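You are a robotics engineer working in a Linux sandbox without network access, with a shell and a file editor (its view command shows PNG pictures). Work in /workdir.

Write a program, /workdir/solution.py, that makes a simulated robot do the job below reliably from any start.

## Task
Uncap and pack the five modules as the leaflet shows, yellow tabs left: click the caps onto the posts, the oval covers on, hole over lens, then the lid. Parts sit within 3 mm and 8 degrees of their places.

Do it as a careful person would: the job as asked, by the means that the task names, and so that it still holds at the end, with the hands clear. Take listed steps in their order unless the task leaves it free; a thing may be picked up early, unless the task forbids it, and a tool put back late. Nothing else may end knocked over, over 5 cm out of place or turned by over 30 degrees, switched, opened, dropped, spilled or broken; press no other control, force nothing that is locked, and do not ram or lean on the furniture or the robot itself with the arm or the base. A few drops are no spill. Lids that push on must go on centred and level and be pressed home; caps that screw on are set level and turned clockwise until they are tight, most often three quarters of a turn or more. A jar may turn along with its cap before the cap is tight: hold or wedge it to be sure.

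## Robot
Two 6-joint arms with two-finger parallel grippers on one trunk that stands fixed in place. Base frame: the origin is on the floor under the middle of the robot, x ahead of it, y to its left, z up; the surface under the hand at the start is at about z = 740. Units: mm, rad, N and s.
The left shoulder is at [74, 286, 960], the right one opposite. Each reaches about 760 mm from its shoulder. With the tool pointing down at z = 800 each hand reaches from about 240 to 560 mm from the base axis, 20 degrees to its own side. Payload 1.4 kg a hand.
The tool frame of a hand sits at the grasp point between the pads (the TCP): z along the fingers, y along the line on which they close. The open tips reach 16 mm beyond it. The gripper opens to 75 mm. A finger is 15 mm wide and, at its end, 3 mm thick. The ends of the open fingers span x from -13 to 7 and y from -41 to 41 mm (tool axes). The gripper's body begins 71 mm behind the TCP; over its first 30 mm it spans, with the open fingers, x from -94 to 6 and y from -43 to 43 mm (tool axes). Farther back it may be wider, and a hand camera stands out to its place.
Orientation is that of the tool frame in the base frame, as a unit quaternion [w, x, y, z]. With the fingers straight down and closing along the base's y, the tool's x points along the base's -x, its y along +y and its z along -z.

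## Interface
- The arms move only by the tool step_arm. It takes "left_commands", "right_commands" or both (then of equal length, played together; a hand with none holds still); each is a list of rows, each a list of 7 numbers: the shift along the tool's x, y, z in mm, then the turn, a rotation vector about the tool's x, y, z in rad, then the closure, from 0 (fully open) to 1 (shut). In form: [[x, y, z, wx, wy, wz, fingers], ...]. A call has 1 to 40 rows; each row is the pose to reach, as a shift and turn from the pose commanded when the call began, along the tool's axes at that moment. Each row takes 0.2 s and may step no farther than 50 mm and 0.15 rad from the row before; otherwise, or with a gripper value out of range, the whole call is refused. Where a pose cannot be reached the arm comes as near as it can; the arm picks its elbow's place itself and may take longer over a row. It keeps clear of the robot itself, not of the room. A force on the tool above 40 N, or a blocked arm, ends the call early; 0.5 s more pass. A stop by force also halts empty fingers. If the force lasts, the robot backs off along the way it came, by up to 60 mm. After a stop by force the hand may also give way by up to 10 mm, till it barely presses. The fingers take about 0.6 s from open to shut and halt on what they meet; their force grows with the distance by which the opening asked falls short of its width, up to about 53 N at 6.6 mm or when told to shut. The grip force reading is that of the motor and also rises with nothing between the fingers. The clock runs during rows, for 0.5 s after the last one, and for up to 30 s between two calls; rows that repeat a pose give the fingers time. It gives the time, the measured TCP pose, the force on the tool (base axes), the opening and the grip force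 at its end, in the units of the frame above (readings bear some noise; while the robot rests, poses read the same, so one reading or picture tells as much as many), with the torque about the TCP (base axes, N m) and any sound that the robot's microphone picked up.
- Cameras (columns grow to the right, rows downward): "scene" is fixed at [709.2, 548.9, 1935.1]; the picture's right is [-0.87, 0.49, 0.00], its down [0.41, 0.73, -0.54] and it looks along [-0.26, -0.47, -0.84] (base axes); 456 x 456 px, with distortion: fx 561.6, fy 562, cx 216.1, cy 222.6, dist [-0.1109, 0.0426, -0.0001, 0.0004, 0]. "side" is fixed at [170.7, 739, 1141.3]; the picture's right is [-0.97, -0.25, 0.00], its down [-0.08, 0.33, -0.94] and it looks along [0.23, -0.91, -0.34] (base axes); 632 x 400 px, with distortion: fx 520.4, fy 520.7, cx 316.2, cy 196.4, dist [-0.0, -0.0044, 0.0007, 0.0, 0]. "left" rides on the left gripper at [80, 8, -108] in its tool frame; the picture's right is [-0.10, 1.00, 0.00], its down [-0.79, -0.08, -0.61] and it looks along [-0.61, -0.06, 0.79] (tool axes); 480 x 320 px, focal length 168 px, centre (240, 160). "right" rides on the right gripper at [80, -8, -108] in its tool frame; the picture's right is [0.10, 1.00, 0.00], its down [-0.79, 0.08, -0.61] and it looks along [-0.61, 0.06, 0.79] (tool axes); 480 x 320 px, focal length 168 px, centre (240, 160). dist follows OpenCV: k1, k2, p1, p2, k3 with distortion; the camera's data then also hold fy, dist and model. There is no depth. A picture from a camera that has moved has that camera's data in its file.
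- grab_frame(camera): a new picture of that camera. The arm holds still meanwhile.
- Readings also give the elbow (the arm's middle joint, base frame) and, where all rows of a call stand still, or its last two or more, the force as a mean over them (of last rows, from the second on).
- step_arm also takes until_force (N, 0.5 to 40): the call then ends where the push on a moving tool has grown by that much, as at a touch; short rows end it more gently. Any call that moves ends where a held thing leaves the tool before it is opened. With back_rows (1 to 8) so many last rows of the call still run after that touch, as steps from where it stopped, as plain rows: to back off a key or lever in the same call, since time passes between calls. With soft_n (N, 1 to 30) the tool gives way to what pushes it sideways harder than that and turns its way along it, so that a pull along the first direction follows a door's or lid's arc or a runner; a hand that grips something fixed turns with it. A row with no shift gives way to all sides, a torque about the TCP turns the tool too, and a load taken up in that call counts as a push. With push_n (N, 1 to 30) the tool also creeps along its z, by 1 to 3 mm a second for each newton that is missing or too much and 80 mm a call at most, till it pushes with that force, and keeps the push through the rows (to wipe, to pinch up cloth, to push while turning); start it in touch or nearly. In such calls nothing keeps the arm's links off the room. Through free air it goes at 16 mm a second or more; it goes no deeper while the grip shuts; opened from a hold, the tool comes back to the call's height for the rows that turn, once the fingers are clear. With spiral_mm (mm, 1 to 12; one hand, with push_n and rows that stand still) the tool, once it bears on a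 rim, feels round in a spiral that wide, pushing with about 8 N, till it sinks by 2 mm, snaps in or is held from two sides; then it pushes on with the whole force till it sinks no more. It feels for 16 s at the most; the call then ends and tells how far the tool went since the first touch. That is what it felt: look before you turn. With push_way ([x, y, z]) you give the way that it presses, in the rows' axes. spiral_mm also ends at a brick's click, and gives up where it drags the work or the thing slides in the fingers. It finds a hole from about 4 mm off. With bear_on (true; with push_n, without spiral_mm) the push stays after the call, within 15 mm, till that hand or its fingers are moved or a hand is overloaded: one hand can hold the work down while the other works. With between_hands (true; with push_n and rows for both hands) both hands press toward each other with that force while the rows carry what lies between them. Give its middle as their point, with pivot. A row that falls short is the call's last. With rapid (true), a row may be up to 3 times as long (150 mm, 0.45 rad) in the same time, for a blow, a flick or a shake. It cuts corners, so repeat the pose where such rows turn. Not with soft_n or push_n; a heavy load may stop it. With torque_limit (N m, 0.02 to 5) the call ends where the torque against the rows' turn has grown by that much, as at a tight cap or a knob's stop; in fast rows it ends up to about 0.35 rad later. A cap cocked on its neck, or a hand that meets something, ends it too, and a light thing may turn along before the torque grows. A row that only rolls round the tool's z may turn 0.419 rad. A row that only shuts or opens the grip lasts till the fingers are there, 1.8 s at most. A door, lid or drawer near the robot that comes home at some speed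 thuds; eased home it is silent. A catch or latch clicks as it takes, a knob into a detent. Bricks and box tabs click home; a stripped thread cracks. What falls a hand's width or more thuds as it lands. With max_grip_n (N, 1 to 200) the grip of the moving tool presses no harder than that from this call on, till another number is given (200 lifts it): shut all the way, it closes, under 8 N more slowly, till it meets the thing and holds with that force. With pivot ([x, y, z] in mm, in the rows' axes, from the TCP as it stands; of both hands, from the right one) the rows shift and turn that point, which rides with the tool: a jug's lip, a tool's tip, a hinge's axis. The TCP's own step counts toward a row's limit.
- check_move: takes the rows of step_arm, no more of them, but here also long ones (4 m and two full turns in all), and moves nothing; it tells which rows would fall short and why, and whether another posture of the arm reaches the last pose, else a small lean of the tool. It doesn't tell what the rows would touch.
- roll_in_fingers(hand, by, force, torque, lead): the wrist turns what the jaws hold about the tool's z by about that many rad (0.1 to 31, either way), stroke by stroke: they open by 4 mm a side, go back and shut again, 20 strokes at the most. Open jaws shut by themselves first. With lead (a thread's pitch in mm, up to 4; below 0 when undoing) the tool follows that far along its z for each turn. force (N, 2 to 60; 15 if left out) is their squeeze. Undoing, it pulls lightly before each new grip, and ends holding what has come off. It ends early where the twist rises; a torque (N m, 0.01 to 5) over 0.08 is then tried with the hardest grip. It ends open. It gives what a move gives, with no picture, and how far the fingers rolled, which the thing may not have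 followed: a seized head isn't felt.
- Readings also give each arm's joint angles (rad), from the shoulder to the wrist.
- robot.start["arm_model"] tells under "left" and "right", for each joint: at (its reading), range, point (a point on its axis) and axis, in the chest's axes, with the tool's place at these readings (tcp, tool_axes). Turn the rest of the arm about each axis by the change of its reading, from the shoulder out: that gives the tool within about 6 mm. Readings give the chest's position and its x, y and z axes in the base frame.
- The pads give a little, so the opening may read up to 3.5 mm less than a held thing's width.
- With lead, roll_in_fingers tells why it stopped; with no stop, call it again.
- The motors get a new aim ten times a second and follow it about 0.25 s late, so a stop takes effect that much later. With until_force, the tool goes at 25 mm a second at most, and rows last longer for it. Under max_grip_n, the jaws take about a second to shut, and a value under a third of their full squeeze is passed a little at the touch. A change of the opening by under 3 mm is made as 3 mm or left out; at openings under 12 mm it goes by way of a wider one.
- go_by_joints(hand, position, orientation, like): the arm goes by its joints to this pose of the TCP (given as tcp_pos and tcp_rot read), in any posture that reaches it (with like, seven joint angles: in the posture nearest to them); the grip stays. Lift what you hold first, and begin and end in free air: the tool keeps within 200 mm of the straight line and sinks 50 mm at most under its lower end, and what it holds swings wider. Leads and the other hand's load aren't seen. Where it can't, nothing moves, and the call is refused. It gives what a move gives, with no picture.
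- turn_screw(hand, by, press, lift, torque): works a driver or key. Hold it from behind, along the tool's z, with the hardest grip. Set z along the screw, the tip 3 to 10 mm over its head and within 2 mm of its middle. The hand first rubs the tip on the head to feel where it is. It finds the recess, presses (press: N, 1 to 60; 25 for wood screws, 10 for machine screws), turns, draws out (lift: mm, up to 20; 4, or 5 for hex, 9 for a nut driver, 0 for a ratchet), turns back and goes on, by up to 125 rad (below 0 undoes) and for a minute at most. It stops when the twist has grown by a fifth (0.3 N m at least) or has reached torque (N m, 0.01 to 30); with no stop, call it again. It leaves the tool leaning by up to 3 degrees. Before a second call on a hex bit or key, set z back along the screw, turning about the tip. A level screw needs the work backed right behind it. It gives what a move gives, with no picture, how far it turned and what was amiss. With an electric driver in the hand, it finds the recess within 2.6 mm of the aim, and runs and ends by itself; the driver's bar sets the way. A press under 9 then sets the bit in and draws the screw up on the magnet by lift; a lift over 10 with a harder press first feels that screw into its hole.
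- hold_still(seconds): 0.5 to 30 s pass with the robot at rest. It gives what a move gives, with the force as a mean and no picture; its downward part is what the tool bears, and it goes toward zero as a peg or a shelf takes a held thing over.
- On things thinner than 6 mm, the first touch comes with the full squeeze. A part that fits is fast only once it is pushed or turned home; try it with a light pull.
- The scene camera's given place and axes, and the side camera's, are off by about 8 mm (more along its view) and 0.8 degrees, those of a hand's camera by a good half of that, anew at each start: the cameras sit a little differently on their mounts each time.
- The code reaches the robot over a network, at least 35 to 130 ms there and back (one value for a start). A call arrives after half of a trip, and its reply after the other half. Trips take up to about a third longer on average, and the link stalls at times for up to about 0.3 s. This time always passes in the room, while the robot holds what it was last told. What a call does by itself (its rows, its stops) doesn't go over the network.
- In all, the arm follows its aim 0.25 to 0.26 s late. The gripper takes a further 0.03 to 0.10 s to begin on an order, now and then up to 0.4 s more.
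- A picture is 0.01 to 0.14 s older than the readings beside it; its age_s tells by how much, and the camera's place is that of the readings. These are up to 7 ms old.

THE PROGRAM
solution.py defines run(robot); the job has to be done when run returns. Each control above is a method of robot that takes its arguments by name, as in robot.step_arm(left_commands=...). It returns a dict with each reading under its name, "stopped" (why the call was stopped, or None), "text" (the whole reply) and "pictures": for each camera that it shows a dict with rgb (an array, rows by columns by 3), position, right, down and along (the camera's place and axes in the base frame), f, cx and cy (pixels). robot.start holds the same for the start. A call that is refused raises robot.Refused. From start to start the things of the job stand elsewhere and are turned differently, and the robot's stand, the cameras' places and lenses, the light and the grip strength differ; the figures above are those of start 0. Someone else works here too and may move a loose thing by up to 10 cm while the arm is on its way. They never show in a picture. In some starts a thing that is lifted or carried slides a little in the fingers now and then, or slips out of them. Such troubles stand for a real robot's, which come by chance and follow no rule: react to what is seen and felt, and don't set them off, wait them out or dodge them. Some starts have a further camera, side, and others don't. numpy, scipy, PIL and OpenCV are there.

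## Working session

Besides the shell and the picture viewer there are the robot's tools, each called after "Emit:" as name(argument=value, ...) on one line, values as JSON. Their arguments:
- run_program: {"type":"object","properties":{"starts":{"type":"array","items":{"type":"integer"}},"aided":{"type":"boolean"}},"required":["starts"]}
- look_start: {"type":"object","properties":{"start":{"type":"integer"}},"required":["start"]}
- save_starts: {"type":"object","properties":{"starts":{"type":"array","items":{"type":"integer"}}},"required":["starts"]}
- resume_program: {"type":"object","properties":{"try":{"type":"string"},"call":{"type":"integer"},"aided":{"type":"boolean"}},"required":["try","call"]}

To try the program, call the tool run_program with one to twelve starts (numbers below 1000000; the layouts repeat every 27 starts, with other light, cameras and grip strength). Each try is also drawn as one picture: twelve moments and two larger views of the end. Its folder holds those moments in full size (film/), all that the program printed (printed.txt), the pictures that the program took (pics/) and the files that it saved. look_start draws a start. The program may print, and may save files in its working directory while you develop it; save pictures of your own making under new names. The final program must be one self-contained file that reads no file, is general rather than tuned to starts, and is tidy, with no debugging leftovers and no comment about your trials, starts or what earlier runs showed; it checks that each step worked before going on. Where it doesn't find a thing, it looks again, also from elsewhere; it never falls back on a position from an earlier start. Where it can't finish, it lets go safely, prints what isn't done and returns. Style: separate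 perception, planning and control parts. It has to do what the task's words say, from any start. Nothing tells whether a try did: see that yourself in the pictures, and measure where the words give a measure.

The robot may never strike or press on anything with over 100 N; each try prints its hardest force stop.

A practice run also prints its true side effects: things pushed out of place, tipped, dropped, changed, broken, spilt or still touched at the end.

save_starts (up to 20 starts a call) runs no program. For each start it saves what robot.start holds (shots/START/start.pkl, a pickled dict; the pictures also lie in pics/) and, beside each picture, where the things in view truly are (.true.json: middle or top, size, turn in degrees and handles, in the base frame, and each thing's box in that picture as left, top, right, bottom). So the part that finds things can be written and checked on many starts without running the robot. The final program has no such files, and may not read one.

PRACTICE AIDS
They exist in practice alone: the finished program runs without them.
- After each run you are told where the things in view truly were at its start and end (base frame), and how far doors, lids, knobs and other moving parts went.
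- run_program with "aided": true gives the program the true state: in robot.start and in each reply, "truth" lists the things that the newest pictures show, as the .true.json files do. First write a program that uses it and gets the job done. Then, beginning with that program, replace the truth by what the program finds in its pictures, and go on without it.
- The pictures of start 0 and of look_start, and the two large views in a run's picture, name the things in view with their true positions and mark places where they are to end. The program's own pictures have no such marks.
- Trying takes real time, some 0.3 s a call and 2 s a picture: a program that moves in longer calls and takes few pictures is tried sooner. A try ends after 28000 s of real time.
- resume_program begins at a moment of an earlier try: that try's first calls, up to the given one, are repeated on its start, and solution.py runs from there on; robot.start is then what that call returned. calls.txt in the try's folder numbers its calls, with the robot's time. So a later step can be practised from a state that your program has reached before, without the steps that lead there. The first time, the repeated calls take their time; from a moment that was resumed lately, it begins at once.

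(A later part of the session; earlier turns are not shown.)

```bash
cd /workdir; cat src/g_skills.py
```

```text
# ======================================================================================
# Control: looking, taking, handing over and pressing home
# ======================================================================================

class Seating:
    """How a kind of thing goes into its seat."""

    def __init__(self, entry, inside, leeway, squareness, push):
        self.entry = entry                  # how far it goes in
        self.inside = inside                # how much of that it has to have gone before it may be pushed
        self.leeway = np.array(leeway)      # how well it has to be aimed, along its x and y
        self.squareness = squareness        # the weights of errors in tilt and in turn, in mm per rad
        self.push = push                    # the force that takes it home


SEATINGS = {BLISTER: Seating(5.0, 1.6, (0.45, 0.45), (50, 110), 4.0), CAP: Seating(9.3, -2.0, (0.7, 0.7), (20, 0), 27.0),
            MODULE: Seating(11.0, 1.2, (0.7, 0.7), (25, 25), 4.0), COVER: Seating(8.2, 1.2, (0.3, 0.6), (35, 35), 27.0),
            LID: Seating(6.5, 1.6, (0.35, 0.35), (20, 160), 19.0)}
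FEELING = 1.6 * np.array([(0, 0), (0, 0), (1, -1), (-1, -1), (0, 1), (1, 1), (-1, 1), (0, -2), (2, 0), (-2, 0)])


class Hands:
    """What the two arms can do with the things of the scene."""

    CALIBRATION_VIEWS = [(0, 15, 290, 18), (35, 25, 240, 15), (-35, 25, 240, 15), (0, 35, 210, 12), (0, 5, 230, 30),
                         (50, 5, 220, 22), (-50, 10, 220, 22), (0, 20, 200, 16)]    # turn, lean, distance, off centre

    def __init__(self, robot):
        self.link, self.calibration = Link(robot), Calibration()
        self.left, self.right = self.arms = [Arm(self.link, side, self.calibration) for side in ("left", "right")]
        self.scene = Scene()
        self.planner = Planner(self.scene, self.arms)
        self.met = {}       # the postures in which the hands last met

    # ---- getting about

    def travel(self, arm, goal, rest=3):
        reply = arm.follow(self.planner.route(arm, goal), rest)
        self.carry_along()
        if reply["stopped"] or np.linalg.norm((arm.tool - goal)[:3, 3]) > 15:
            raise Trouble(f"the {arm.side} hand did not get through: {reply['stopped']}")

    def move(self, arm, goal, speed=60.0, rest=3):
        reply = arm.move(goal, speed, rest)
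        self.carry_along()
        if reply["stopped"]:
            raise Trouble(f"the {arm.side} hand was stopped: {reply['stopped']}")
        return reply

    def view(self, arm, target, distance, turn=0.0, lean=0.0, off=16 * DEG):
        """Take the hand to where its camera sees the target; false if that cannot be done."""
        tool = self.planner.view(arm, target, distance, turn, lean, off)
        with contextlib.suppress(Trouble):
            if tool is not None:
                self.travel(arm, tool)
                return True
        return False

    def stand_by(self, arm):
        station = arm.station(-0.5, 300, 900)
        if np.linalg.norm((arm.tool - station)[:3, 3]) > 30:
            self.travel(arm, station, 0)

    def rise(self, arm):
        """Draw a hand that is down among the things slowly up, so that it drags none of them along."""
        depth = SAFE_Z - 10 - self.planner.lowest(arm, arm.tool)
        if depth > 3:
            self.move(arm, raised(arm.tool, min(depth, 20)), 20, 0)

    def carry_along(self):
        for arm in self.arms:
            if arm.load:
                arm.load.pose = arm.tool @ arm.load_pose

    # ---- looking

    def look(self, arm, at_other=False):
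        """A shot from the hand's camera; the plate, if it is in view, corrects the arm's pose."""
        self.carry_along()
        shot, other = arm.look(), self.planner.other(arm).hulls()
        shape, hulls = self.scene.landmark()
        clear = shot.masked(hulls + other)
        if np.linalg.norm(shot.eye - apply(self.scene.plate, [-40, 0, 0])) < 300 and clear.share_seen(shape, self.scene.plate) > 0.4:
            fit = fit_shape(clear, shape, self.scene.plate, [4, 4, 4, 0.02, 0.02, 0.02], reaches=(6, 4, 2.5, 1.5))
            before = arm.tool  # DEV
            if fit.share > 0.6 and fit.matched > 50:
                arm.learn_from_plate(shot, fit)
                self.carry_along()
            dbg('    plate', fit.matched, '%.2f' % fit.share, (arm.tool - before)[:3, 3])  # DEV
        return shot if at_other else shot.masked(other)

    def calibrate(self, arm):
        """Learn the arm's errors from views of the plate; gives the shots that showed it."""
        shots = []
        for turn, lean, distance, off in self.CALIBRATION_VIEWS:
            if self.view(arm, apply(self.scene.plate, [-35, 0, 8]), distance, turn * DEG, lean * DEG, off * DEG):
                shot = arm.look().masked(self.planner.other(arm).hulls())
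                fit = search_plate(shot, BARE_PLATE, self.scene.plate)
                if fit.share > 0.6 and arm.learn_from_plate(shot, fit) < Calibration.OUTLIER:
                    self.scene.plate = self.calibration.plate()
                    shots.append(shot)
                dbg('  cal', arm.side, fit.matched, '%.2f' % fit.share, len(shots))  # DEV
        return shots

    def sight(self, arm, thing, reach):
        """Look at a loose thing and bring its pose up to date; false if it does not show."""
        shot = self.look(arm).masked(self.scene.clutter(thing), 1)
        if not thing.refine(shot, reach):
            return False
        thing.find_front(shot)
        show(self, 'sight', thing)  # DEV
        return True

    def recognise(self, arm, thing):
        """The same for a first close look: the thing may lie otherwise, or be something else, than it seemed."""
        shot = self.look(arm).masked(self.scene.clutter(thing), 1)
        thing.doubt()
        if len(thing.kinds) > 1 or thing.kind in (COVER, OVERTURNED_COVER):
            found = self.scene.identify([shot], thing.pose, thing.kinds, 12)
            if found is None:
                return False
            agree = np.sign(found.pose[:3, 0] @ thing.pose[:3, 0])
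            front = found.front + agree * thing.front * (found.kind is thing.kind)
            thing.kind, thing.pose, thing.front = found.kind, found.pose, front
        if not thing.refine(shot, 12, span(24 * DEG, 8 * DEG) if thing.kind.period else [0]):
            return False
        thing.find_front(shot)
        show(self, 'recognise', thing)  # DEV
        return True

    def look_over(self, arm, thing, grip):
        """Recognise the thing from beside its grasp; from other sides too, since a glare may hide its outline."""
        for tool in self.planner.side_views(arm, thing.level @ grip):
            self.travel(arm, tool)
            if self.recognise(arm, thing):
                return
        raise Lost(thing, "is not where it was")

    def inspect(self, arm, thing):
        """Look at a thing in its seat from aslant; true if it shows there as it should."""
        self.stand_by(self.planner.other(arm))
        target, expected = thing.place + 10 * UP, thing.pose
        for turn, lean in ((0, 28), (25, 18), (-25, 18)):
            if self.view(arm, target, 230 if thing.kind.long else 150, self.planner.square_on(arm, target) + turn * DEG, lean * DEG):
                thing.pose, shot = expected, self.look(arm)
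                seen = thing.shows_seated(shot.masked(self.scene.clutter(thing), 0) if thing.kind is BLISTER else shot)
                show(self, 'inspect %s %.1f' % (seen, thing.footing), thing)  # DEV
                if seen:
                    return True
        return False

    def check_seat(self, arm, thing):
        if self.inspect(arm, thing):
            return
        if thing.kind is BLISTER:
            thing.seat, thing.propped = None, True
            raise Trouble("the blister does not lie flat in its nest")
        raise Lost(thing, "is not in its seat")

    def feel_load(self, arm):
        thing = arm.load
        if thing and arm.width < 2 * min(thing.kind.waist[:2]) - 5:
            arm.load = None
            raise Lost(thing, "slipped out of the fingers")

    def check_load(self, arm, fresh=False):
        """See that the load is still in the fingers, and how it sits there; gives the shot."""
        self.feel_load(arm)
        thing, kind, turns, shot = arm.load, arm.load.kind, [0.0], self.look(arm)
        if kind is MODULE and not fresh:    # its outline is lost in the shade of a pocket
            return shot
        if fresh and kind.oval and DEG < abs(kind.askew(inverse(arm.load_pose))) < 60 * DEG:
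            turns = np.linspace(0, kind.askew(inverse(arm.load_pose)), 9)
        spread = [0.8, 0.2, 0.8, 0.01, 0.03, 0.03] if fresh else [0.15, 0.15, 0.15, 0.005, 0.02, 0.015]
        spin, sinking = np.kron(np.eye(2), arm.load_pose[:3, :3]), np.r_[thing.pose[2, :3], 0, 0, 0]
        before = thing.pose  # DEV
        for reach, wider, enough in ((float(len(turns) > 1), 1, 0.4 if kind is COVER and not fresh else 0.6), (7.0, 4, 0.6)):
            thing.doubt((spin.T @ np.diag(np.square(spread)) @ spin + 0.7 * np.outer(sinking, sinking)) * wider ** 2)
            if thing.refine(shot, reach, turns, enough=0.5 if kind is LID else enough):
                if kind is MODULE:
                    thing.find_front(shot, 7 * DEG)
                arm.load_pose = inverse(arm.tool) @ thing.pose
                dbg('    in hand', wider, inverse(arm.tool)[:3, :3] @ (thing.pose - before)[:3, 3], pose_step(inverse(before) @ thing.pose)[3:] / DEG, 'askew %.1f' % (kind.askew(inverse(arm.load_pose)) / DEG))  # DEV
                show(self, 'held', thing)  # DEV
                return shot
        raise Trouble(f"the {kind.name} has shifted in the fingers")

    # ---- taking and letting go

    def close_on(self, arm, thing, squeeze):
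        width, opening = thing.kind.width(inverse(thing.pose) @ arm.tool), arm.width
        arm.set_width(0, max_grip_n=squeeze)
        dbg('    closed', arm.width, 'expected %.1f' % width)  # DEV
        if not 2 * min(thing.kind.waist[:2]) - 5 < arm.width < width + 3:
            arm.set_width(opening)
            raise Trouble(f"the fingers did not close on the {thing.kind.name}")
        arm.load, arm.load_pose = thing, inverse(arm.tool) @ thing.pose
        if thing.kind.long or thing.kind is MODULE and arm.width < 2 * MODULE.waist[0] + 1:
            arm.load_pose = inverse(thing.kind.squared(inverse(arm.load_pose)))
        arm.load_pose[1, 3] = 0.0

    def let_go(self, arm, gap=4.0):
        self.carry_along()
        arm.set_width(arm.width + 1 + 2 * gap)
        arm.load = None

    def approach(self, thing, plan_for):
        """Bring a hand close over the thing, as the plan has it, which is made anew if the thing lies otherwise."""
        for attempt in range(4):
            plan, kind, before = plan_for(thing), thing.kind, thing.pose
            if plan.arm is None:
                raise Lost(thing, "seems to be out of reach")
            arm, grip = plan.arm, plan.grasp.grips
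            dbg('  plan', kind.name, arm.side, 'cost %.1f' % plan.cost, 'final', plan.final, 'lean %.0f' % (180 - tilt_of(grip) / DEG), 'askew %.0f' % (kind.askew(grip) / DEG), 'open %.1f' % plan.grasp.openings, None if plan.goal is None else plan.goal[:3, 3])  # DEV
            self.stand_by(self.planner.other(arm))
            arm.closure = 1 - plan.grasp.openings / Arm.OPEN
            self.look_over(arm, thing, grip)
            if thing.kind is not kind:
                raise Trouble(f"what seemed a {kind.name} is a {thing.kind.name}")
            if self.unmoved(before, thing.pose):
                clear, seen = max(kind.height - apply(grip, TIP_CORNER)[2], 0), False
                for height in (clear + 18, clear + 5):
                    self.move(arm, raised(thing.level @ grip, height))
                    seen |= self.sight(arm, thing, 3)
                if (seen or attempt > 0) and self.unmoved(before, thing.pose, 1.6):
                    return plan
        raise Trouble(f"the {thing.kind.name} does not show clearly")

    @staticmethod
    def unmoved(before, after, leeway=1.0):
        change = pose_step(inverse(before) @ after)
        return np.linalg.norm(change[:2]) < 5 * leeway and abs(change[5]) < 10 * DEG * leeway

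    def grip(self, thing, plan_for):
        """Shut a hand on a thing where it lies; gives that arm."""
        plan = self.approach(thing, plan_for)
        arm, goal, gap = plan.arm, thing.level @ plan.grasp.grips, plan.grasp.gaps
        arm.settle(raised(goal, (arm.tool - goal)[2, 3]), 0.3 * gap + 0.6, 4, (1, 1, 0.2, 10, 10, 10))
        dbg('    hovering', (arm.tool - goal)[:3, 3])  # DEV
        self.move(arm, goal, 30)
        dbg('    arrived', (arm.tool - goal)[:3, 3])  # DEV
        arm.settle(goal, 2.0 if thing.kind is LID else min(0.3 * gap + 0.2, 1.0))
        dbg('    settled', (arm.tool - goal)[:3, 3])  # DEV
        self.close_on(arm, thing, thing.kind.squeeze)
        return arm

    def lift(self, arm):
        self.move(arm, raised(arm.tool, 22), 50)
        self.check_load(arm, fresh=True)
        overhang = ROBOT_FRONT + 15 - arm.load.hull[:, 0].min()
        if overhang > 0:
            self.move(arm, shifted(arm.tool, [overhang, 0, 0]), 40, 0)
        return arm

    def take(self, thing, plan_for):
        """Pick a thing up; gives the arm that has it."""
        return self.lift(self.grip(thing, plan_for))

    # ---- setting down

    def push(self, arm, force, point, shares=(0.3, 0.55, 0.8, 1.0)):
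        """Push harder and harder; true if something clicked."""
        base, lead, last, clicks = arm.aim_q, arm.force_lead(force, point), 0.0, self.link.clicks
        for share in shares:
            aims = base + np.outer([(last + share) / 2, share, share, share], lead)
            reply = arm.send(arm.spaced(np.clip(aims, arm.q - arm.BLOCKED, arm.q + arm.BLOCKED)))
            last = share
            dbg('    push %.0f' % (share * np.linalg.norm(force)), arm.force, arm.tool[:3, 3], arm.width)  # DEV
            if self.link.clicks > clicks or reply["stopped"]:
                break
        return self.link.clicks > clicks

    def relax(self, arm):
        arm.send(arm.spaced([arm.q] * 2))
        self.carry_along()

    def holding(self, arm, goal, height=0.0):
        """The tool's pose with the load this high over its goal."""
        return raised(goal @ inverse(arm.load_pose), height)

    def lower_onto(self, arm, goal):
        """Stand the load on a spot; false if something turns out to lie there."""
        thing = arm.load
        if not thing.kind.long:
            self.travel(arm, self.planner.side_views(arm, self.holding(arm, goal), behind=True)[0])
            if self.scene.note_strangers(self.look(arm).masked([thing.hull], 4), goal[:3, 3]):
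                return False
        self.travel(arm, self.holding(arm, goal, 28))
        self.feel_load(arm)
        self.look(arm)
        self.move(arm, self.holding(arm, goal, -3), 25)
        self.relax(arm)
        dbg('    stands', (thing.pose - goal)[:3, 3])  # DEV
        if thing.place[2] < goal[2, 3] + 7:
            return True
        self.scene.strangers.append(Block(goal, thing.kind.size[0] + 12, thing.kind.size[1] + 12, 20))
        self.move(arm, raised(arm.tool, 20), 30, 0)
        return False

    def set_down(self, arm, goal):
        """Leave the load on this spot, or on another if that is taken."""
        thing = arm.load
        self.stand_by(self.planner.other(arm))
        goals = (self.planner.parking(arm) if attempt else goal for attempt in range(4))
        goal = next((goal for goal in goals if self.lower_onto(arm, goal)), None)
        if goal is None:
            raise Trouble(f"there is no free spot for the {thing.kind.name}")
        self.let_go(arm)
        thing.pose, thing.propped = flat_pose(*thing.place[:2], goal[2, 3], yaw_of(thing.pose)), False
        self.move(arm, raised(arm.tool, 40))
        self.recognise(arm, thing)

    def lay_down(self, arm):
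        """Get rid of the load, whichever way up it is held, close over a free spot."""
        self.stand_by(self.planner.other(arm))
        tool, spots = arm.station(0.0, 330, 900), self.planner.free_spots(arm.load)[0][:, :3, 3]
        spot = spots[np.linalg.norm(spots - tool[:3, 3], axis=1).argmin()]
        tool = pose(spot, tool[:3, :3])
        tool = raised(tool, spot[2] - self.planner.lowest(arm, tool) - 6)
        self.travel(arm, tool)
        self.let_go(arm)
        self.move(arm, raised(arm.tool, 40))

    def find_foot(self, arm, spot):
        """Stand the load on a known floor for a moment: one camera cannot tell how deep in the fingers it sits."""
        thing = arm.load
        self.travel(arm, self.holding(arm, spot, 12))
        self.check_load(arm)
        self.move(arm, self.holding(arm, spot, -6), 15)
        ray = thing.place - self.look(arm).eye
        error = ray * (spot[2, 3] - thing.place[2]) / ray[2]
        dbg('    foot', error, 'tips %.1f' % (hand_points(arm.tool, arm.width)[:, 2].min() - spot[2, 3]), arm.force)  # DEV
        if np.linalg.norm(error) < 6:
            arm.load_pose = inverse(arm.tool) @ shifted(thing.pose, error)
        self.move(arm, raised(arm.tool, 26), 40, 0)

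    def take_aim(self, arm, goal, aside, below):
        """Hold the load square, where a dip will take it into the mouth of its seat; gives that mouth.

        A module below it is loose in its pocket, so its place is taken from every new picture.
        """
        kind, seating, mouth = arm.load.kind, SEATINGS[arm.load.kind], goal
        tilt, gap = hook(kind, inverse(arm.load_pose)), 6.0 if kind is COVER else 4.5
        for attempt in range(7):
            shot = self.check_load(arm)
            if below:
                tracked = track_tab(shot, below.pose)
                below.pose = below.pose if tracked is None else tracked
                goal = raised(below.pose, COVER_ON_MODULE)
            mouth, point = raised(goal, seating.entry) @ pose([*(aside * seating.leeway), 0]), arm.load_pose[:3, 3]
            start = self.holding(arm, shifted(mouth, -gap * arm.downward(point)) @ tilt)
            if np.linalg.norm((start - arm.tool)[:3, 3]) > 4.5:
                self.move(arm, raised(start, 1), 30)
                continue
            square = arm.settle(start, 1.0, 4, (0.12, 0.12, 0.12, *np.repeat(seating.squareness, (2, 1))))
            if arm.aim_dip(point, mouth, gap, seating.leeway) and (square or attempt > 3):
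                break
        return mouth

    def work_in(self, arm, goal, below=None):
        """Dip the load gently into its seat, or a little beside that if it does not go in, and push it down."""
        thing, seating, clicks = arm.load, SEATINGS[arm.load.kind], self.link.clicks
        for attempt, aside in enumerate(FEELING):
            if attempt == 0 or below and attempt % 3 == 0:
                if below:
                    self.check_seat(arm, below)
                over = raised(below.pose, COVER_ON_MODULE) if below else goal
                self.travel(arm, self.holding(arm, over @ hook(thing.kind, inverse(arm.load_pose)), seating.entry + 18))
            n = _logged.n  # DEV
            mouth = self.take_aim(arm, goal, aside, below)
            checkpoint(self, arm=arm.side, goal=goal) if not aside.any() else 0  # DEV
            arm.dip(arm.load_pose[:3, 3], mouth[2, 3] - (5.5 if thing.kind is COVER else 4.0))
            if self.link.clicks > clicks:
                return
            self.check_load(arm)
            dbg('    DIP', thing.kind.name, aside, 'calls', _logged.n - n, (pose_step(inverse(mouth) @ thing.pose) / [1, 1, 1, DEG, DEG, DEG]).round(1), '%.1f' % (thing.footing - mouth[2, 3]), pair(thing.place) if below else '')  # DEV
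            if thing.footing < mouth[2, 3] - seating.inside and self.push_in(arm, goal):
                return
            self.move(arm, raised(arm.tool, max(mouth[2, 3] - thing.place[2], 0) + 6), 20)
        raise Trouble(f"the {thing.kind.name} finds no way into its seat")

    def push_in(self, arm, goal):
        """Take the load the rest of the way; true if it clicks or is seen to be down."""
        thing, force, clicks = arm.load, SEATINGS[arm.load.kind].push, self.link.clicks
        self.move(arm, self.holding(arm, goal, -1), 12)
        if self.link.clicks == clicks:
            self.push(arm, -force * UP, thing.place, (0.3, 0.5, 0.7, 0.85, 1.0) if force > 5 else (1.0,))
        self.relax(arm)
        try:
            self.check_load(arm)
        except Trouble:
            if self.link.clicks == clicks:
                raise
        dbg('    DOWN', thing.kind.name, (pose_step(inverse(goal) @ thing.pose) / [1, 1, 1, DEG, DEG, DEG]).round(1), '%.1f' % (thing.footing - goal[2, 3]), self.link.clicks - clicks)  # DEV
        return self.link.clicks > clicks or thing.footing < goal[2, 3] + 0.55 * SEATINGS[thing.kind].entry

    def centre(self, arm, goal):
        """Slide a covered module to the middle of its pocket."""
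        with contextlib.suppress(Trouble):
            for _ in range(3):
                if np.linalg.norm((arm.load.place - goal[:3, 3])[:2]) < 1.3 and abs(yaw_of(inverse(goal) @ arm.load.pose)) < 3 * DEG:
                    return
                arm.settle(self.holding(arm, goal, 1.0), 0.9, 5)
                self.check_load(arm)
                dbg('    centred', (pose_step(inverse(goal) @ arm.load.pose) / [1, 1, 1, DEG, DEG, DEG]).round(1))  # DEV

    def measure_lid(self, arm):
        """See exactly how the clear lid sits in the fingers: it shows best before a red tray."""
        for tool in self.planner.over_tray(arm):
            self.travel(arm, tool)
            self.feel_load(arm)
            frame = gauge_lid(self.look(arm), arm.load.pose)
            if frame is not None:
                dbg('    gauged', pose_step(inverse(arm.load.pose) @ frame) / [1, 1, 1, DEG, DEG, DEG])  # DEV
                arm.load_pose = inverse(arm.tool) @ frame
                return

    def hover(self, arm, goal, height):
        """Hold the lid exactly over its seat, where there is but a millimetre of play."""
        self.travel(arm, self.holding(arm, goal, height + 20))
        self.look(arm)
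        self.move(arm, self.holding(arm, goal, height + 1), 20)
        for _ in range(5):
            self.look(arm)
            if arm.settle(self.holding(arm, goal, height), 0.45, 8, (1, 1, 0.3, 20, 20, 70)):
                break
        self.feel_load(arm)
        self.carry_along()
        dbg('    hovers', pose_step(inverse(goal) @ arm.load.pose) / [1, 1, 1, DEG, DEG, DEG])  # DEV
        checkpoint(self, arm=arm.side, goal=goal)  # DEV

    def press_home(self, thing, wipe=0):
        """Press on the top of a thing with the shut finger tips; true if it clicked.

        With wipe (1 or -1) the tips first draw it lightly to and fro along its length, for it to drop into place.
        """
        plan, top = self.planner.press(thing), thing.level
        if plan.arm is None:
            raise Trouble(f"no hand can press the {thing.kind.name} home")
        arm, clicks, point = plan.arm, self.link.clicks, apply(top, thing.kind.height * UP)
        self.stand_by(self.planner.other(arm))
        arm.closure = 1.0
        self.travel(arm, raised(top @ plan.grasp.grips, 14))
        self.look(arm)
        self.move(arm, top @ plan.grasp.grips, 20)
        light = 6.0 * abs(wipe)
        for change in [-light * UP] + [wipe * sideways * top[:3, 0] for sideways in (6.0, -14.0, 8.0)] if wipe else ():
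            self.push(arm, change, point, (0.5, 1.0))
        if self.link.clicks == clicks:
            self.push(arm, (light - SEATINGS[thing.kind].push) * UP, point)
        self.relax(arm)
        self.move(arm, raised(arm.tool, 25), 60, 0)
        return self.link.clicks > clicks

    # ---- from hand to hand

    def join(self, holder, kind, shape, squeeze):
        """Let the other hand take hold of the holder's load from the far side, where it shows this shape."""
        thing, taker = holder.load, self.planner.other(holder)
        place, grasp = self.planner.meeting(holder, Grasps.facing(kind, inverse(holder.load_pose)))
        side = -np.sign(grasp.grips[2, 2])
        dbg('  meeting', place[:3, 3], place[:3, 2])  # DEV
        self.travel(holder, place @ inverse(holder.load_pose))
        self.check_load(holder)
        seen = Thing(kind, thing.pose)
        seen.doubt([4, 4, 3, 0.01, 0.01, 0.2])

        def waiting(behind):
            return seen.pose @ pose(behind * side * UP) @ grasp.grips

        def see(reach, turns=(0.0,)):
            before = seen.pose
            if not seen.refine(self.look(taker, True), reach, turns, shape):
                raise Trouble(f"the {taker.side} hand does not see the {thing.kind.name} in the other")
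            grasp.grips = flat_pose(0, 0, 0, -yaw_of(inverse(before) @ seen.pose)) @ grasp.grips
            dbg('    taker sees', pose_step(inverse(thing.pose) @ seen.pose) / [1, 1, 1, DEG, DEG, DEG], np.sqrt(np.diag(seen.covariance))[:3])  # DEV

        taker.closure = 1 - grasp.openings / Arm.OPEN
        self.travel(taker, waiting(45))
        with self.backing_off(taker):
            see(12, np.arange(0, np.pi, 10 * DEG) if shape is CONTACTS else [0.0])
            face = 0.0 if side < 0 else kind.height
            overlap = (side * (face - apply(grasp.grips, [TIP_CORNER, TIP_CORNER * [-1, 1, 1]])[:, 2])).max()
            self.move(taker, waiting(overlap + 10))
            see(3)

            in_holder = inverse(holder.tool) @ seen.pose
            taker.set_width(12)
            self.move(taker, waiting(overlap - 7), 20)
            gap = side * (inverse(holder.tool @ in_holder) @ taker.tool - grasp.grips)[2, 3] - overlap
            dbg('    touch: gap %.1f' % gap, 'holder moved', (holder.tool @ in_holder - seen.pose)[:3, 3], taker.force, holder.force)  # DEV
            in_holder = in_holder @ pose(side * gap * UP)
            seen.pose = holder.tool @ in_holder
            self.move(taker, waiting(overlap + 8), 40, 0)
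            taker.set_width(grasp.openings)

            seen.pose = holder.tool @ in_holder
            seen.doubt([2, 2, 0.3, 0.005, 0.005, 0.03])
            see(3)
            self.move(taker, waiting(0), 25)
            taker.settle(waiting(0), 1.0)
            self.feel_load(holder)
            self.close_on(taker, seen, squeeze)
        return seen

    @contextlib.contextmanager
    def backing_off(self, arm):
        """If anything goes wrong near the other hand, this one draws back the way it came."""
        try:
            yield
        except Trouble:
            self.draw_back(arm, -arm.tool[:3, 2])
            raise

    def draw_back(self, arm, way, distance=45.0):
        self.move(arm, shifted(arm.tool, distance * way), 50, 0)

    def pull_apart(self, holder, taker):
        """Draw the holder's part off the taker's, along the axis of the latter."""
        axis, before = taker.load.pose[:3, 2], holder.tool - taker.tool
        popped = self.push(holder, 28 * axis, holder.load.place, (0.2, 0.4, 0.6, 0.8, 1.0))
        if not popped and ((holder.tool - taker.tool - before)[:3, 3] @ axis < 12 or taker.width < 18):
            self.relax(holder)
            self.let_go(taker, 8)
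            self.draw_back(taker, -axis)
            raise Trouble("the cap does not come off")
        self.draw_back(holder, axis)

    def hand_back(self, giver):
        """Pass a module that is held from below to the other hand, in the postures in which they met."""
        module, taker = giver.load, self.planner.other(giver)
        give, take = (arm.tool_at(*self.met[arm.side]) for arm in (giver, taker))
        place = give @ giver.load_pose
        axis = place[:3, 2]
        take = place @ self.planner.square_grip(taker, MODULE, place, inverse(place) @ take)
        taker.closure = 1 - 48 / Arm.OPEN
        self.stand_by(taker)
        self.travel(giver, shifted(give, -20 * axis), 0)
        self.move(giver, give)
        giver.settle(give)
        self.feel_load(giver)
        self.travel(taker, shifted(take, 60 * axis))
        with self.backing_off(taker):
            self.move(taker, shifted(take, 20 * axis), 50)
            taker.settle(shifted(take, 20 * axis), 1.5, 4)
            before = module.pose
            module.find_front(self.look(taker, True))
            giver.load_pose = giver.load_pose @ inverse(before) @ module.pose
            self.close_on_head(taker, module, take, axis)
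        self.let_go(giver, 8)
        self.draw_back(giver, -axis)
        self.stand_by(giver)
        return taker

    def close_on_head(self, arm, module, grip, axis):
        """Take a module by its head; where the fingers meet its wider base, they try again farther out."""
        for out in (1.0, 3.0, 5.0, 7.0, -2.0):
            self.move(arm, shifted(grip, out * axis), 25)
            arm.settle(shifted(grip, out * axis), 1.0, 5)
            self.carry_along()
            module.pose = shifted(module.pose, (out - 1) * axis)
            with contextlib.suppress(Trouble):
                return self.close_on(arm, module, MODULE.squeeze)
        raise Trouble("the fingers do not close on the module's head")
```

```bash
cd /workdir; cat src/h_job.py; cat src/z_dev.py
```

```text
# ======================================================================================
# The job
# ======================================================================================

class Job(Hands):
    """The steps of the leaflet, one after the other, each tried again if it goes wrong."""

    STEPS = {BLISTER: "the blister in its nest", CAP: "caps on the posts", MODULE: "modules in the pockets",
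             COVER: "covers on the modules", LID: "the lid on the blister"}
    SOURCES = {CAP: (CAP, CAPPED), COVER: (COVER, OVERTURNED_COVER)}
    SWEEP = {"left": [(300, 180), (300, 400), (470, 400), (470, 180)],
             "right": [(250, -50), (230, -250), (230, -420), (400, -450), (400, -250), (580, -400), (580, -150)]}
    OUTSKIRTS = {"left": [(620, 350), (430, 30)], "right": [(680, -200), (680, -450), (520, -560)]}
    PATIENCE = 10       # the mishaps that are put up with in one step of the leaflet

    def __init__(self, robot):
        super().__init__(robot)
        self.uncapped, self.sweeps = 0, 0
        self.survey_due, self.leads = True, []      # whether something has to be looked for, and where things were lost

    # ---- getting to know the bench

    def prepare(self):
        """Find the plate, and learn the errors of cameras and arms."""
        pictures, shots = dict(self.link.reading["pictures"]), []
        for attempt in range(4):
            for arm in self.arms:
                mount, share = find_mount(pictures[arm.side], arm.read_pose)
                arm.mount = mount if share > 0.6 or arm.mount is None else arm.mount
                dbg('  mount %.2f' % share)  # DEV
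            self.scene.plate = guess_plate([Shot(picture) for picture in pictures.values()])
            if self.scene.plate is not None:
                self.calibration.start_over(self.scene.plate)
                shots = []
                for arm in (self.right, self.left):
                    self.stand_by(self.planner.other(arm))
                    shots.append(self.calibrate(arm))
                if min(map(len, shots)) >= 3:
                    self.calibration.fix_plate()
                    self.scene.find_leaflet(sum(shots, [])[::3])
                    return
            for arm in self.arms:
                self.travel(arm, arm.station(0.25 * attempt - 0.2, 270, 930))
            pictures = {camera: self.link.picture(camera) for camera in pictures}
        self.scene.plate = None
        raise Trouble("the plate with the posts is not to be found")

    def missing(self):
        """How many things of each kind have not been found."""
        count = self.scene.count
        wanted = {BLISTER: 1 - count(BLISTER), LID: 1 - count(LID), CAPPED: 5 - self.uncapped - count(CAPPED),
                  CAP: self.uncapped - count(CAP), MODULE: self.uncapped - count(MODULE), COVER: 5 - count(COVER, OVERTURNED_COVER)}
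        return {kind: number for kind, number in wanted.items() if number > 0}

    def sweep(self):
        """Shots of the whole bench, each time from other places."""
        aside, shots = 50 * bool(self.sweeps) * np.array([np.cos(2.4 * self.sweeps), np.sin(2.4 * self.sweeps)]), []
        for arm in self.arms:
            self.stand_by(self.planner.other(arm))
            arm.closure = 0.0
            for target in self.SWEEP[arm.side] + (self.OUTSKIRTS[arm.side] if self.sweeps else []):
                if self.view(arm, np.array([*(target + aside), TABLE_Z]), 270 - 30 * (self.sweeps % 2)):
                    shots.append(self.look(arm))
        self.sweeps += 1
        return shots

    def look_around(self, place):
        """Shots of one place from several sides."""
        arm, shots = min(self.arms, key=lambda arm: np.linalg.norm((place - arm.chain.base)[:2])), []
        self.stand_by(self.planner.other(arm))
        arm.closure = 0.0
        target = np.array([max(place[0], 240), place[1], TABLE_Z])
        for turn, lean in ((0, 20), (45, 10), (-45, 10), (0, -5)):
            if any(self.view(arm, target, distance, turn * DEG, lean * DEG, off * DEG) for distance, off in ((220, 25), (270, 10))):
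                shots.append(self.look(arm))
        return shots

    def seek(self, place):
        self.survey_due, self.leads = True, self.leads + [place]

    def survey(self):
        """Look for what is missing: first where it was lost, then over the whole bench."""
        scene, self.survey_due, self.scene.strangers = self.scene, False, []
        for lead in self.leads[-2:] + [None] * 2:
            shots = self.sweep() if lead is None else self.look_around(lead)
            if not shots:
                continue
            if lead is None and len(scene.trays) < len(TRAY_SIZES):
                scene.find_trays(shots)
            scene.confirm(shots)
            for kind in (BLISTER, LID):
                if kind in self.missing():
                    scene.find_long(shots, kind, lead)
            if MODULE in self.missing():
                scene.find_in_pockets(shots)
            scene.find_small(shots, {kind: number for kind, number in self.missing().items() if not kind.long})
            for thing in scene.things: show(self, 'survey', thing) if thing.seat is None else 0  # DEV
            if not self.missing():
                self.leads = []
                return

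    # ---- seats

    def free_seats(self, kind):
        seats = [seat for seat in range(1 if kind.long else 5) if not self.scene.seated(kind, seat)]
        return [seat for seat in seats if kind is not COVER or self.scene.seated(MODULE, seat)]

    def unfastened(self, kind):
        return [thing for thing in self.scene.things if thing.kind is kind and thing.seat is not None and not thing.home]

    def best_seat(self, thing):
        """The free seat that is easiest to fill with this thing."""
        takings, seats = self.planner.takings(thing), self.free_seats(thing.kind)
        costs = [min(self.planner.direct(thing, self.scene.seat_pose(thing.kind, seat), takings).cost, 9) for seat in seats]
        return seats[int(np.argmin(costs))]

    def bring(self, thing):
        """Take the thing and carry it to a seat, or to a free spot from where that is easier."""
        seat = self.best_seat(thing)
        self.deliver(self.take(thing, lambda thing: self.planner.carry(thing, self.scene.seat_pose(thing.kind, seat))), seat)

    def deliver(self, arm, seat):
        thing = arm.load
        plan = self.planner.carry(thing, self.scene.seat_pose(thing.kind, seat))
        dbg('  deliver', thing.kind.name, seat, 'cost %.1f' % plan.cost, plan.final)  # DEV
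        if plan.final and thing.kind is LID:
            self.close_pack(arm, plan.goal)
        elif plan.final:
            self.seat(arm, seat, plan.goal)
        else:
            self.set_down(arm, self.planner.parking(arm) if plan.goal is None else plan.goal)

    def seat(self, arm, seat, goal):
        """Put the load into its seat, press it home and see that it is there."""
        thing, kind, clicks = arm.load, arm.load.kind, self.link.clicks
        spot = self.planner.touch_spot(arm, goal) if kind is COVER else None
        if spot is not None:
            self.find_foot(arm, spot)
        self.work_in(arm, goal, self.scene.seated(MODULE, seat) if kind is COVER else None)
        if kind is COVER and self.link.clicks > clicks:
            self.centre(arm, goal)
        self.let_go(arm)
        thing.pose, thing.seat, thing.home = self.scene.seat_pose(kind, seat), seat, self.link.clicks > clicks
        self.move(arm, raised(arm.tool, 25), 60, 0)
        thing.home = self.link.clicks > clicks
        checkpoint(self, arm=arm.side)  # DEV
        if kind in (BLISTER, MODULE):
            self.check_seat(arm, thing)
            thing.home = True

    def close_pack(self, arm, goal):
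        """Let the lid slip over the blister by its own weight."""
        lid, seating = arm.load, SEATINGS[LID]
        self.measure_lid(arm)
        self.hover(arm, goal, seating.entry + 2.0)
        self.let_go(arm)
        lid.pose, lid.seat = goal, 0
        self.move(arm, raised(arm.tool, 30), 60, 0)
        self.inspect(arm, lid); lid.pose = goal  # DEV

    def fasten(self, thing):
        """Press a thing that lies in its seat until it clicks; if it will not, it has to be put in anew."""
        thing.presses += 1
        thing.home = self.press_home(thing, (-1, 0, 1)[thing.presses % 3] * (thing.kind is LID))
        if not thing.home and thing.presses % 3 == 0:
            if thing.kind is not COVER:
                thing.seat, thing.propped = None, thing.kind.long
                raise Trouble(f"the {thing.kind.name} does not click home")
            self.check_seat(self.planner.press(thing).arm, thing)
            thing.home = True

    # ---- the steps

    def uncap(self, capped):
        """Pull the cap off between the hands, click it onto a post, and put the bare module by."""
        clicks = self.link.clicks
        holder = self.grip(capped, self.planner.lift)
        taker = self.planner.other(holder)
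        if self.link.clicks > clicks:       # the squeeze alone has popped the cap off
            self.seek(capped.place)
            cap = self.note_uncapped(holder)
            self.deliver(self.lift(holder), self.best_seat(cap))
            return
        module = self.join(self.lift(holder), MODULE, CONTACTS, 40)
        self.met = {arm.side: (arm.q, arm.slack) for arm in self.arms}
        self.pull_apart(holder, taker)
        self.scene.things.append(module)
        cap = self.note_uncapped(holder)
        self.stand_by(taker)
        self.check_load(holder, fresh=True)
        self.deliver(holder, self.best_seat(cap))
        self.put_by(self.hand_back(taker))

    def note_uncapped(self, holder):
        """From now on this hand holds a cap alone; gives that cap."""
        self.scene.forget(holder.load)
        holder.load, holder.load_pose = Thing(CAP, holder.load.pose), holder.load_pose @ pose(CAP_ON_MODULE * UP)
        self.scene.things.append(holder.load)
        self.uncapped += 1
        return holder.load

    def put_by(self, arm):
        """Set a bare module down where it is handy for the pocket that will be its own."""
        seat = self.free_seats(MODULE)[len(self.scene.loose(MODULE)) - 1]
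        plan = self.planner.relay(arm.load, self.scene.seat_pose(MODULE, seat), self.planner.takings(arm.load))
        self.set_down(arm, self.planner.parking(arm) if plan.goal is None else plan.goal)

    def turn_over(self, overturned):
        """Pass a cover that lies upside down to the other hand, which sets it down the right way up."""
        giver = self.take(overturned, self.planner.lift)
        overturned.kind, giver.load_pose = COVER, giver.load_pose @ COVER_FLIP
        try:
            cover = self.join(giver, COVER, COVER_RING, 30)
        finally:
            overturned.kind, giver.load_pose = OVERTURNED_COVER, giver.load_pose @ COVER_FLIP
        self.scene.forget(overturned)
        self.scene.things.append(cover)
        self.let_go(giver, 8)
        self.draw_back(giver, -cover.pose[:3, 2])
        self.stand_by(giver)
        taker = self.planner.other(giver)
        self.set_down(taker, self.planner.parking(taker))

    def advance(self, kind):
        """Do one piece of work toward filling the seats of this kind."""
        things = self.scene.loose(*self.SOURCES.get(kind, (kind,)))
        if self.survey_due:
            return self.survey()
        if self.unfastened(kind):
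            return self.fasten(self.unfastened(kind)[0])
        if not things:
            self.survey_due = True
            raise Trouble(f"no {kind.name} is in sight")
        thing = min(things, key=lambda thing: (thing.failures, thing.kind is not kind, self.planner.lift(thing).cost))
        inside = [other for other in self.scene.loose(*SMALL_KINDS) if kind is BLISTER and other.lies_in(thing)]
        try:
            if inside:
                arm = self.take(inside[0], self.planner.lift)
                self.set_down(arm, self.planner.parking(arm))
            else:
                {CAPPED: self.uncap, OVERTURNED_COVER: self.turn_over}.get(thing.kind, self.bring)(thing)
        except MISHAPS:
            thing.failures += 1
            raise

    def recover(self, trouble):
        """Get both hands free again, with what they hold set down."""
        for _ in range(5):
            dbg('TROUBLE', trouble); checkpoint(self)  # DEV
            if isinstance(trouble, Lost):
                self.scene.forget(trouble.thing)
                self.seek(trouble.thing.place)
            try:
                for arm in self.arms:
                    self.rise(arm)
                    self.feel_load(arm)
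                for arm in sorted(self.arms, key=lambda arm: arm.from_below):
                    if arm.from_below:
                        self.put_by(self.hand_back(arm))
                    elif arm.load:
                        self.set_down(arm, self.planner.parking(arm))
                return
            except MISHAPS as another:
                dbg('' if isinstance(another, Trouble) else 'CRASH ' + __import__('traceback').format_exc())  # DEV
                trouble = another
        raise trouble

    def undone(self):
        counts = {kind: sum(thing.kind is kind and thing.home for thing in self.scene.things) for kind in self.STEPS}
        return [text if kind.long else f"{5 - counts[kind]} {text}" for kind, text in self.STEPS.items()
                if counts[kind] < (1 if kind.long else 5)]

    def next_step(self, mishaps):
        """The first step of the leaflet that is still open and can be worked on, or None."""
        steps = [BLISTER] if self.free_seats(BLISTER) else [kind for kind in self.STEPS if self.free_seats(kind) or self.unfastened(kind)]
        return next((kind for kind in steps if mishaps[kind] <= self.PATIENCE and (kind is not LID or len(steps) == 1)), None)

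    def work(self):
        mishaps = collections.Counter()
        for _ in range(160):
            kind = self.next_step(mishaps)
            if kind is None:
                return
            try:
                self.advance(kind)
                checkpoint(self)  # DEV
            except MISHAPS as trouble:
                dbg('' if isinstance(trouble, Trouble) else 'CRASH ' + __import__('traceback').format_exc())  # DEV
                mishaps[kind] += 1
                self.recover(trouble)

    def finish(self):
        """Leave nothing in the fingers, take the hands clear, and tell what is not done."""
        for arm in self.arms:
            with contextlib.suppress(*MISHAPS):
                if arm.load:
                    self.lay_down(arm)
        for arm in self.arms:
            with contextlib.suppress(*MISHAPS):
                self.stand_by(arm)
        print("Not done: " + ", ".join(self.undone()) if self.undone() else "All five modules are packed.")


def run(robot):
    job = Job(robot)
    try:
        job.prepare()
        job.work()
    except MISHAPS as trouble:
        print(f"Giving up: {trouble}.")
    finally:
        job.finish()


import pickle, time
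np.set_printoptions(precision=2, suppress=True, linewidth=170)
import collections as _c
LOG = _c.deque(maxlen=1); _log = open('log.pks', 'wb'); _fits = open('fits.pks', 'wb')
def _packed(e):
    r = e['reply']
    if not r.get('pictures'): return e
    return {**e, 'reply': {**r, 'pictures': {k: {**p, 'rgb': cv2.imencode('.png', p['rgb'], [cv2.IMWRITE_PNG_COMPRESSION, 1])[1].tobytes()} for k, p in r['pictures'].items()}}}
_out = open('dev.txt', 'w')
def dbg(*a): print(*a, file=_out, flush=True)
_call = Link.call
def _logged(self, name, **k):
    r = _call(self, name, **k); _logged.n += 1
    LOG.append(dict(n=_logged.n, name=name, args=k, reply=r, arms={a.side: dict(tool=a.tool, mount=a.mount, q=a.q.copy(), aim=a.aim_q.copy(), width=a.width) for a in self.arms}, plate=self.arms[0].calibration.plate() if self.arms else None))
    pickle.dump(_packed(LOG[-1]), _log)
    extra = [l for l in r['text'].split('\n') if not l.startswith(('left_', 'right_', 'chest', 'time_s', 'taken', 'left joints', 'right joints', 'truth'))]
    if extra or r['stopped']: dbg('   #', _logged.n, name, r['stopped'], extra)
    return r
_logged.n = 0
Link.call = _logged
_TRUE = {'blister': 'blister strip', 'cap': 'round transport', 'capped module': 'sample', 'module': 'sample', 'cover': 'oval', 'overturned cover': 'oval', 'lid': 'blister lid'}
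def show(hands, label, thing, arm=None):
    T = [t for t in LOG[-1]['reply'].get('truth', []) if t['name'].startswith(_TRUE.get(thing.kind.name, '?'))]
    if arm: hands.carry_along()
    text = ''
    if T:
        mid = apply(thing.pose, [0, 0, {'blister': 6, 'lid': 9.75, 'cap': 5.4, 'cover': 5.15, 'overturned cover': 5.15}.get(thing.kind.name, 10)])
        t = min(T, key=lambda t: np.linalg.norm(mid - t['centre']))
        text = 'err %s yaw %.1f' % ((mid - t['centre']).round(1), wrap(yaw_of(thing.pose) - t.get('yaw', 0) * DEG, thing.kind.period or 1e-9) / DEG)
    dbg('   ', _logged.n, label, thing.kind.name, thing.place.round(1), 'yaw %.0f' % (yaw_of(thing.pose) / DEG), text, 'front %.2f' % thing.front if thing.kind in (MODULE, COVER) else '')
def _kind(name): return next(v for v in globals().values() if isinstance(v, Kind) and v.name == name)
Kind.__reduce__ = lambda self: (_kind, (self.name,))
def checkpoint(job, **v):
    link = job.link; robot, link.robot = link.robot, None
    pickle.dump((job, v), open('ck%d.pkl' % _logged.n, 'wb')); link.robot = robot; dbg('checkpoint', _logged.n, 'cpu %.0f' % time.process_time())
def restore(robot, run, n):
    import glob
    job, v = pickle.load(open(glob.glob(f'/workdir/runs/{run}*/ck{n}.pkl')[0], 'rb'))
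    job.link.robot = robot; _logged.n = n
    return job
import sys as _sys, types as _types
_m = _types.ModuleType('sol'); _sys.modules['sol'] = _m
for _k, _v in list(globals().items()):
    if isinstance(_v, type) and _v.__module__ == __name__: _v.__module__ = 'sol'; setattr(_m, _k, _v)
_kind.__module__ = 'sol'; _m._kind = _kind
_fit = fit_shape
def fit_shape(shot, shape, start, spread, expected=None, *a, **k):
    f = _fit(shot, shape, start, spread, expected, *a, **k)
    if _sys._getframe(1).f_code.co_name not in ('identify', 'find_mount'):
        pickle.dump(dict(n=_logged.n, camera=shot.camera, hidden=np.packbits(shot.hidden), shape=shape, start=start, spread=spread, expected=expected, pose=f.pose, share=f.share, matched=f.matched, by=_sys._getframe(1).f_code.co_name), _fits)
    return f
def save_log():
    _log.flush(); _fits.flush()
def load_ck(robot, run, n):
    job, v = pickle.load(open(f'/workdir/runs/{run}/ck{n}.pkl', 'rb'))
    job.link.robot = robot; _logged.n = n
    return job, v
def pair(near):
    T = LOG[-1]['reply'].get('truth', [])
    c, m = (min((t for t in T if t['name'].startswith(name)), key=lambda t: np.linalg.norm(t['centre'] - near), default=None) for name in ('oval', 'sample'))
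    return '?' if not c or not m else 'true %s yaw %d %d tilt %s %s mod %s' % (np.subtract(c['centre'], m['centre']).astype(int), c['yaw'], m['yaw'], c['tilt'], m['tilt'], np.array(m['centre'], int))
```

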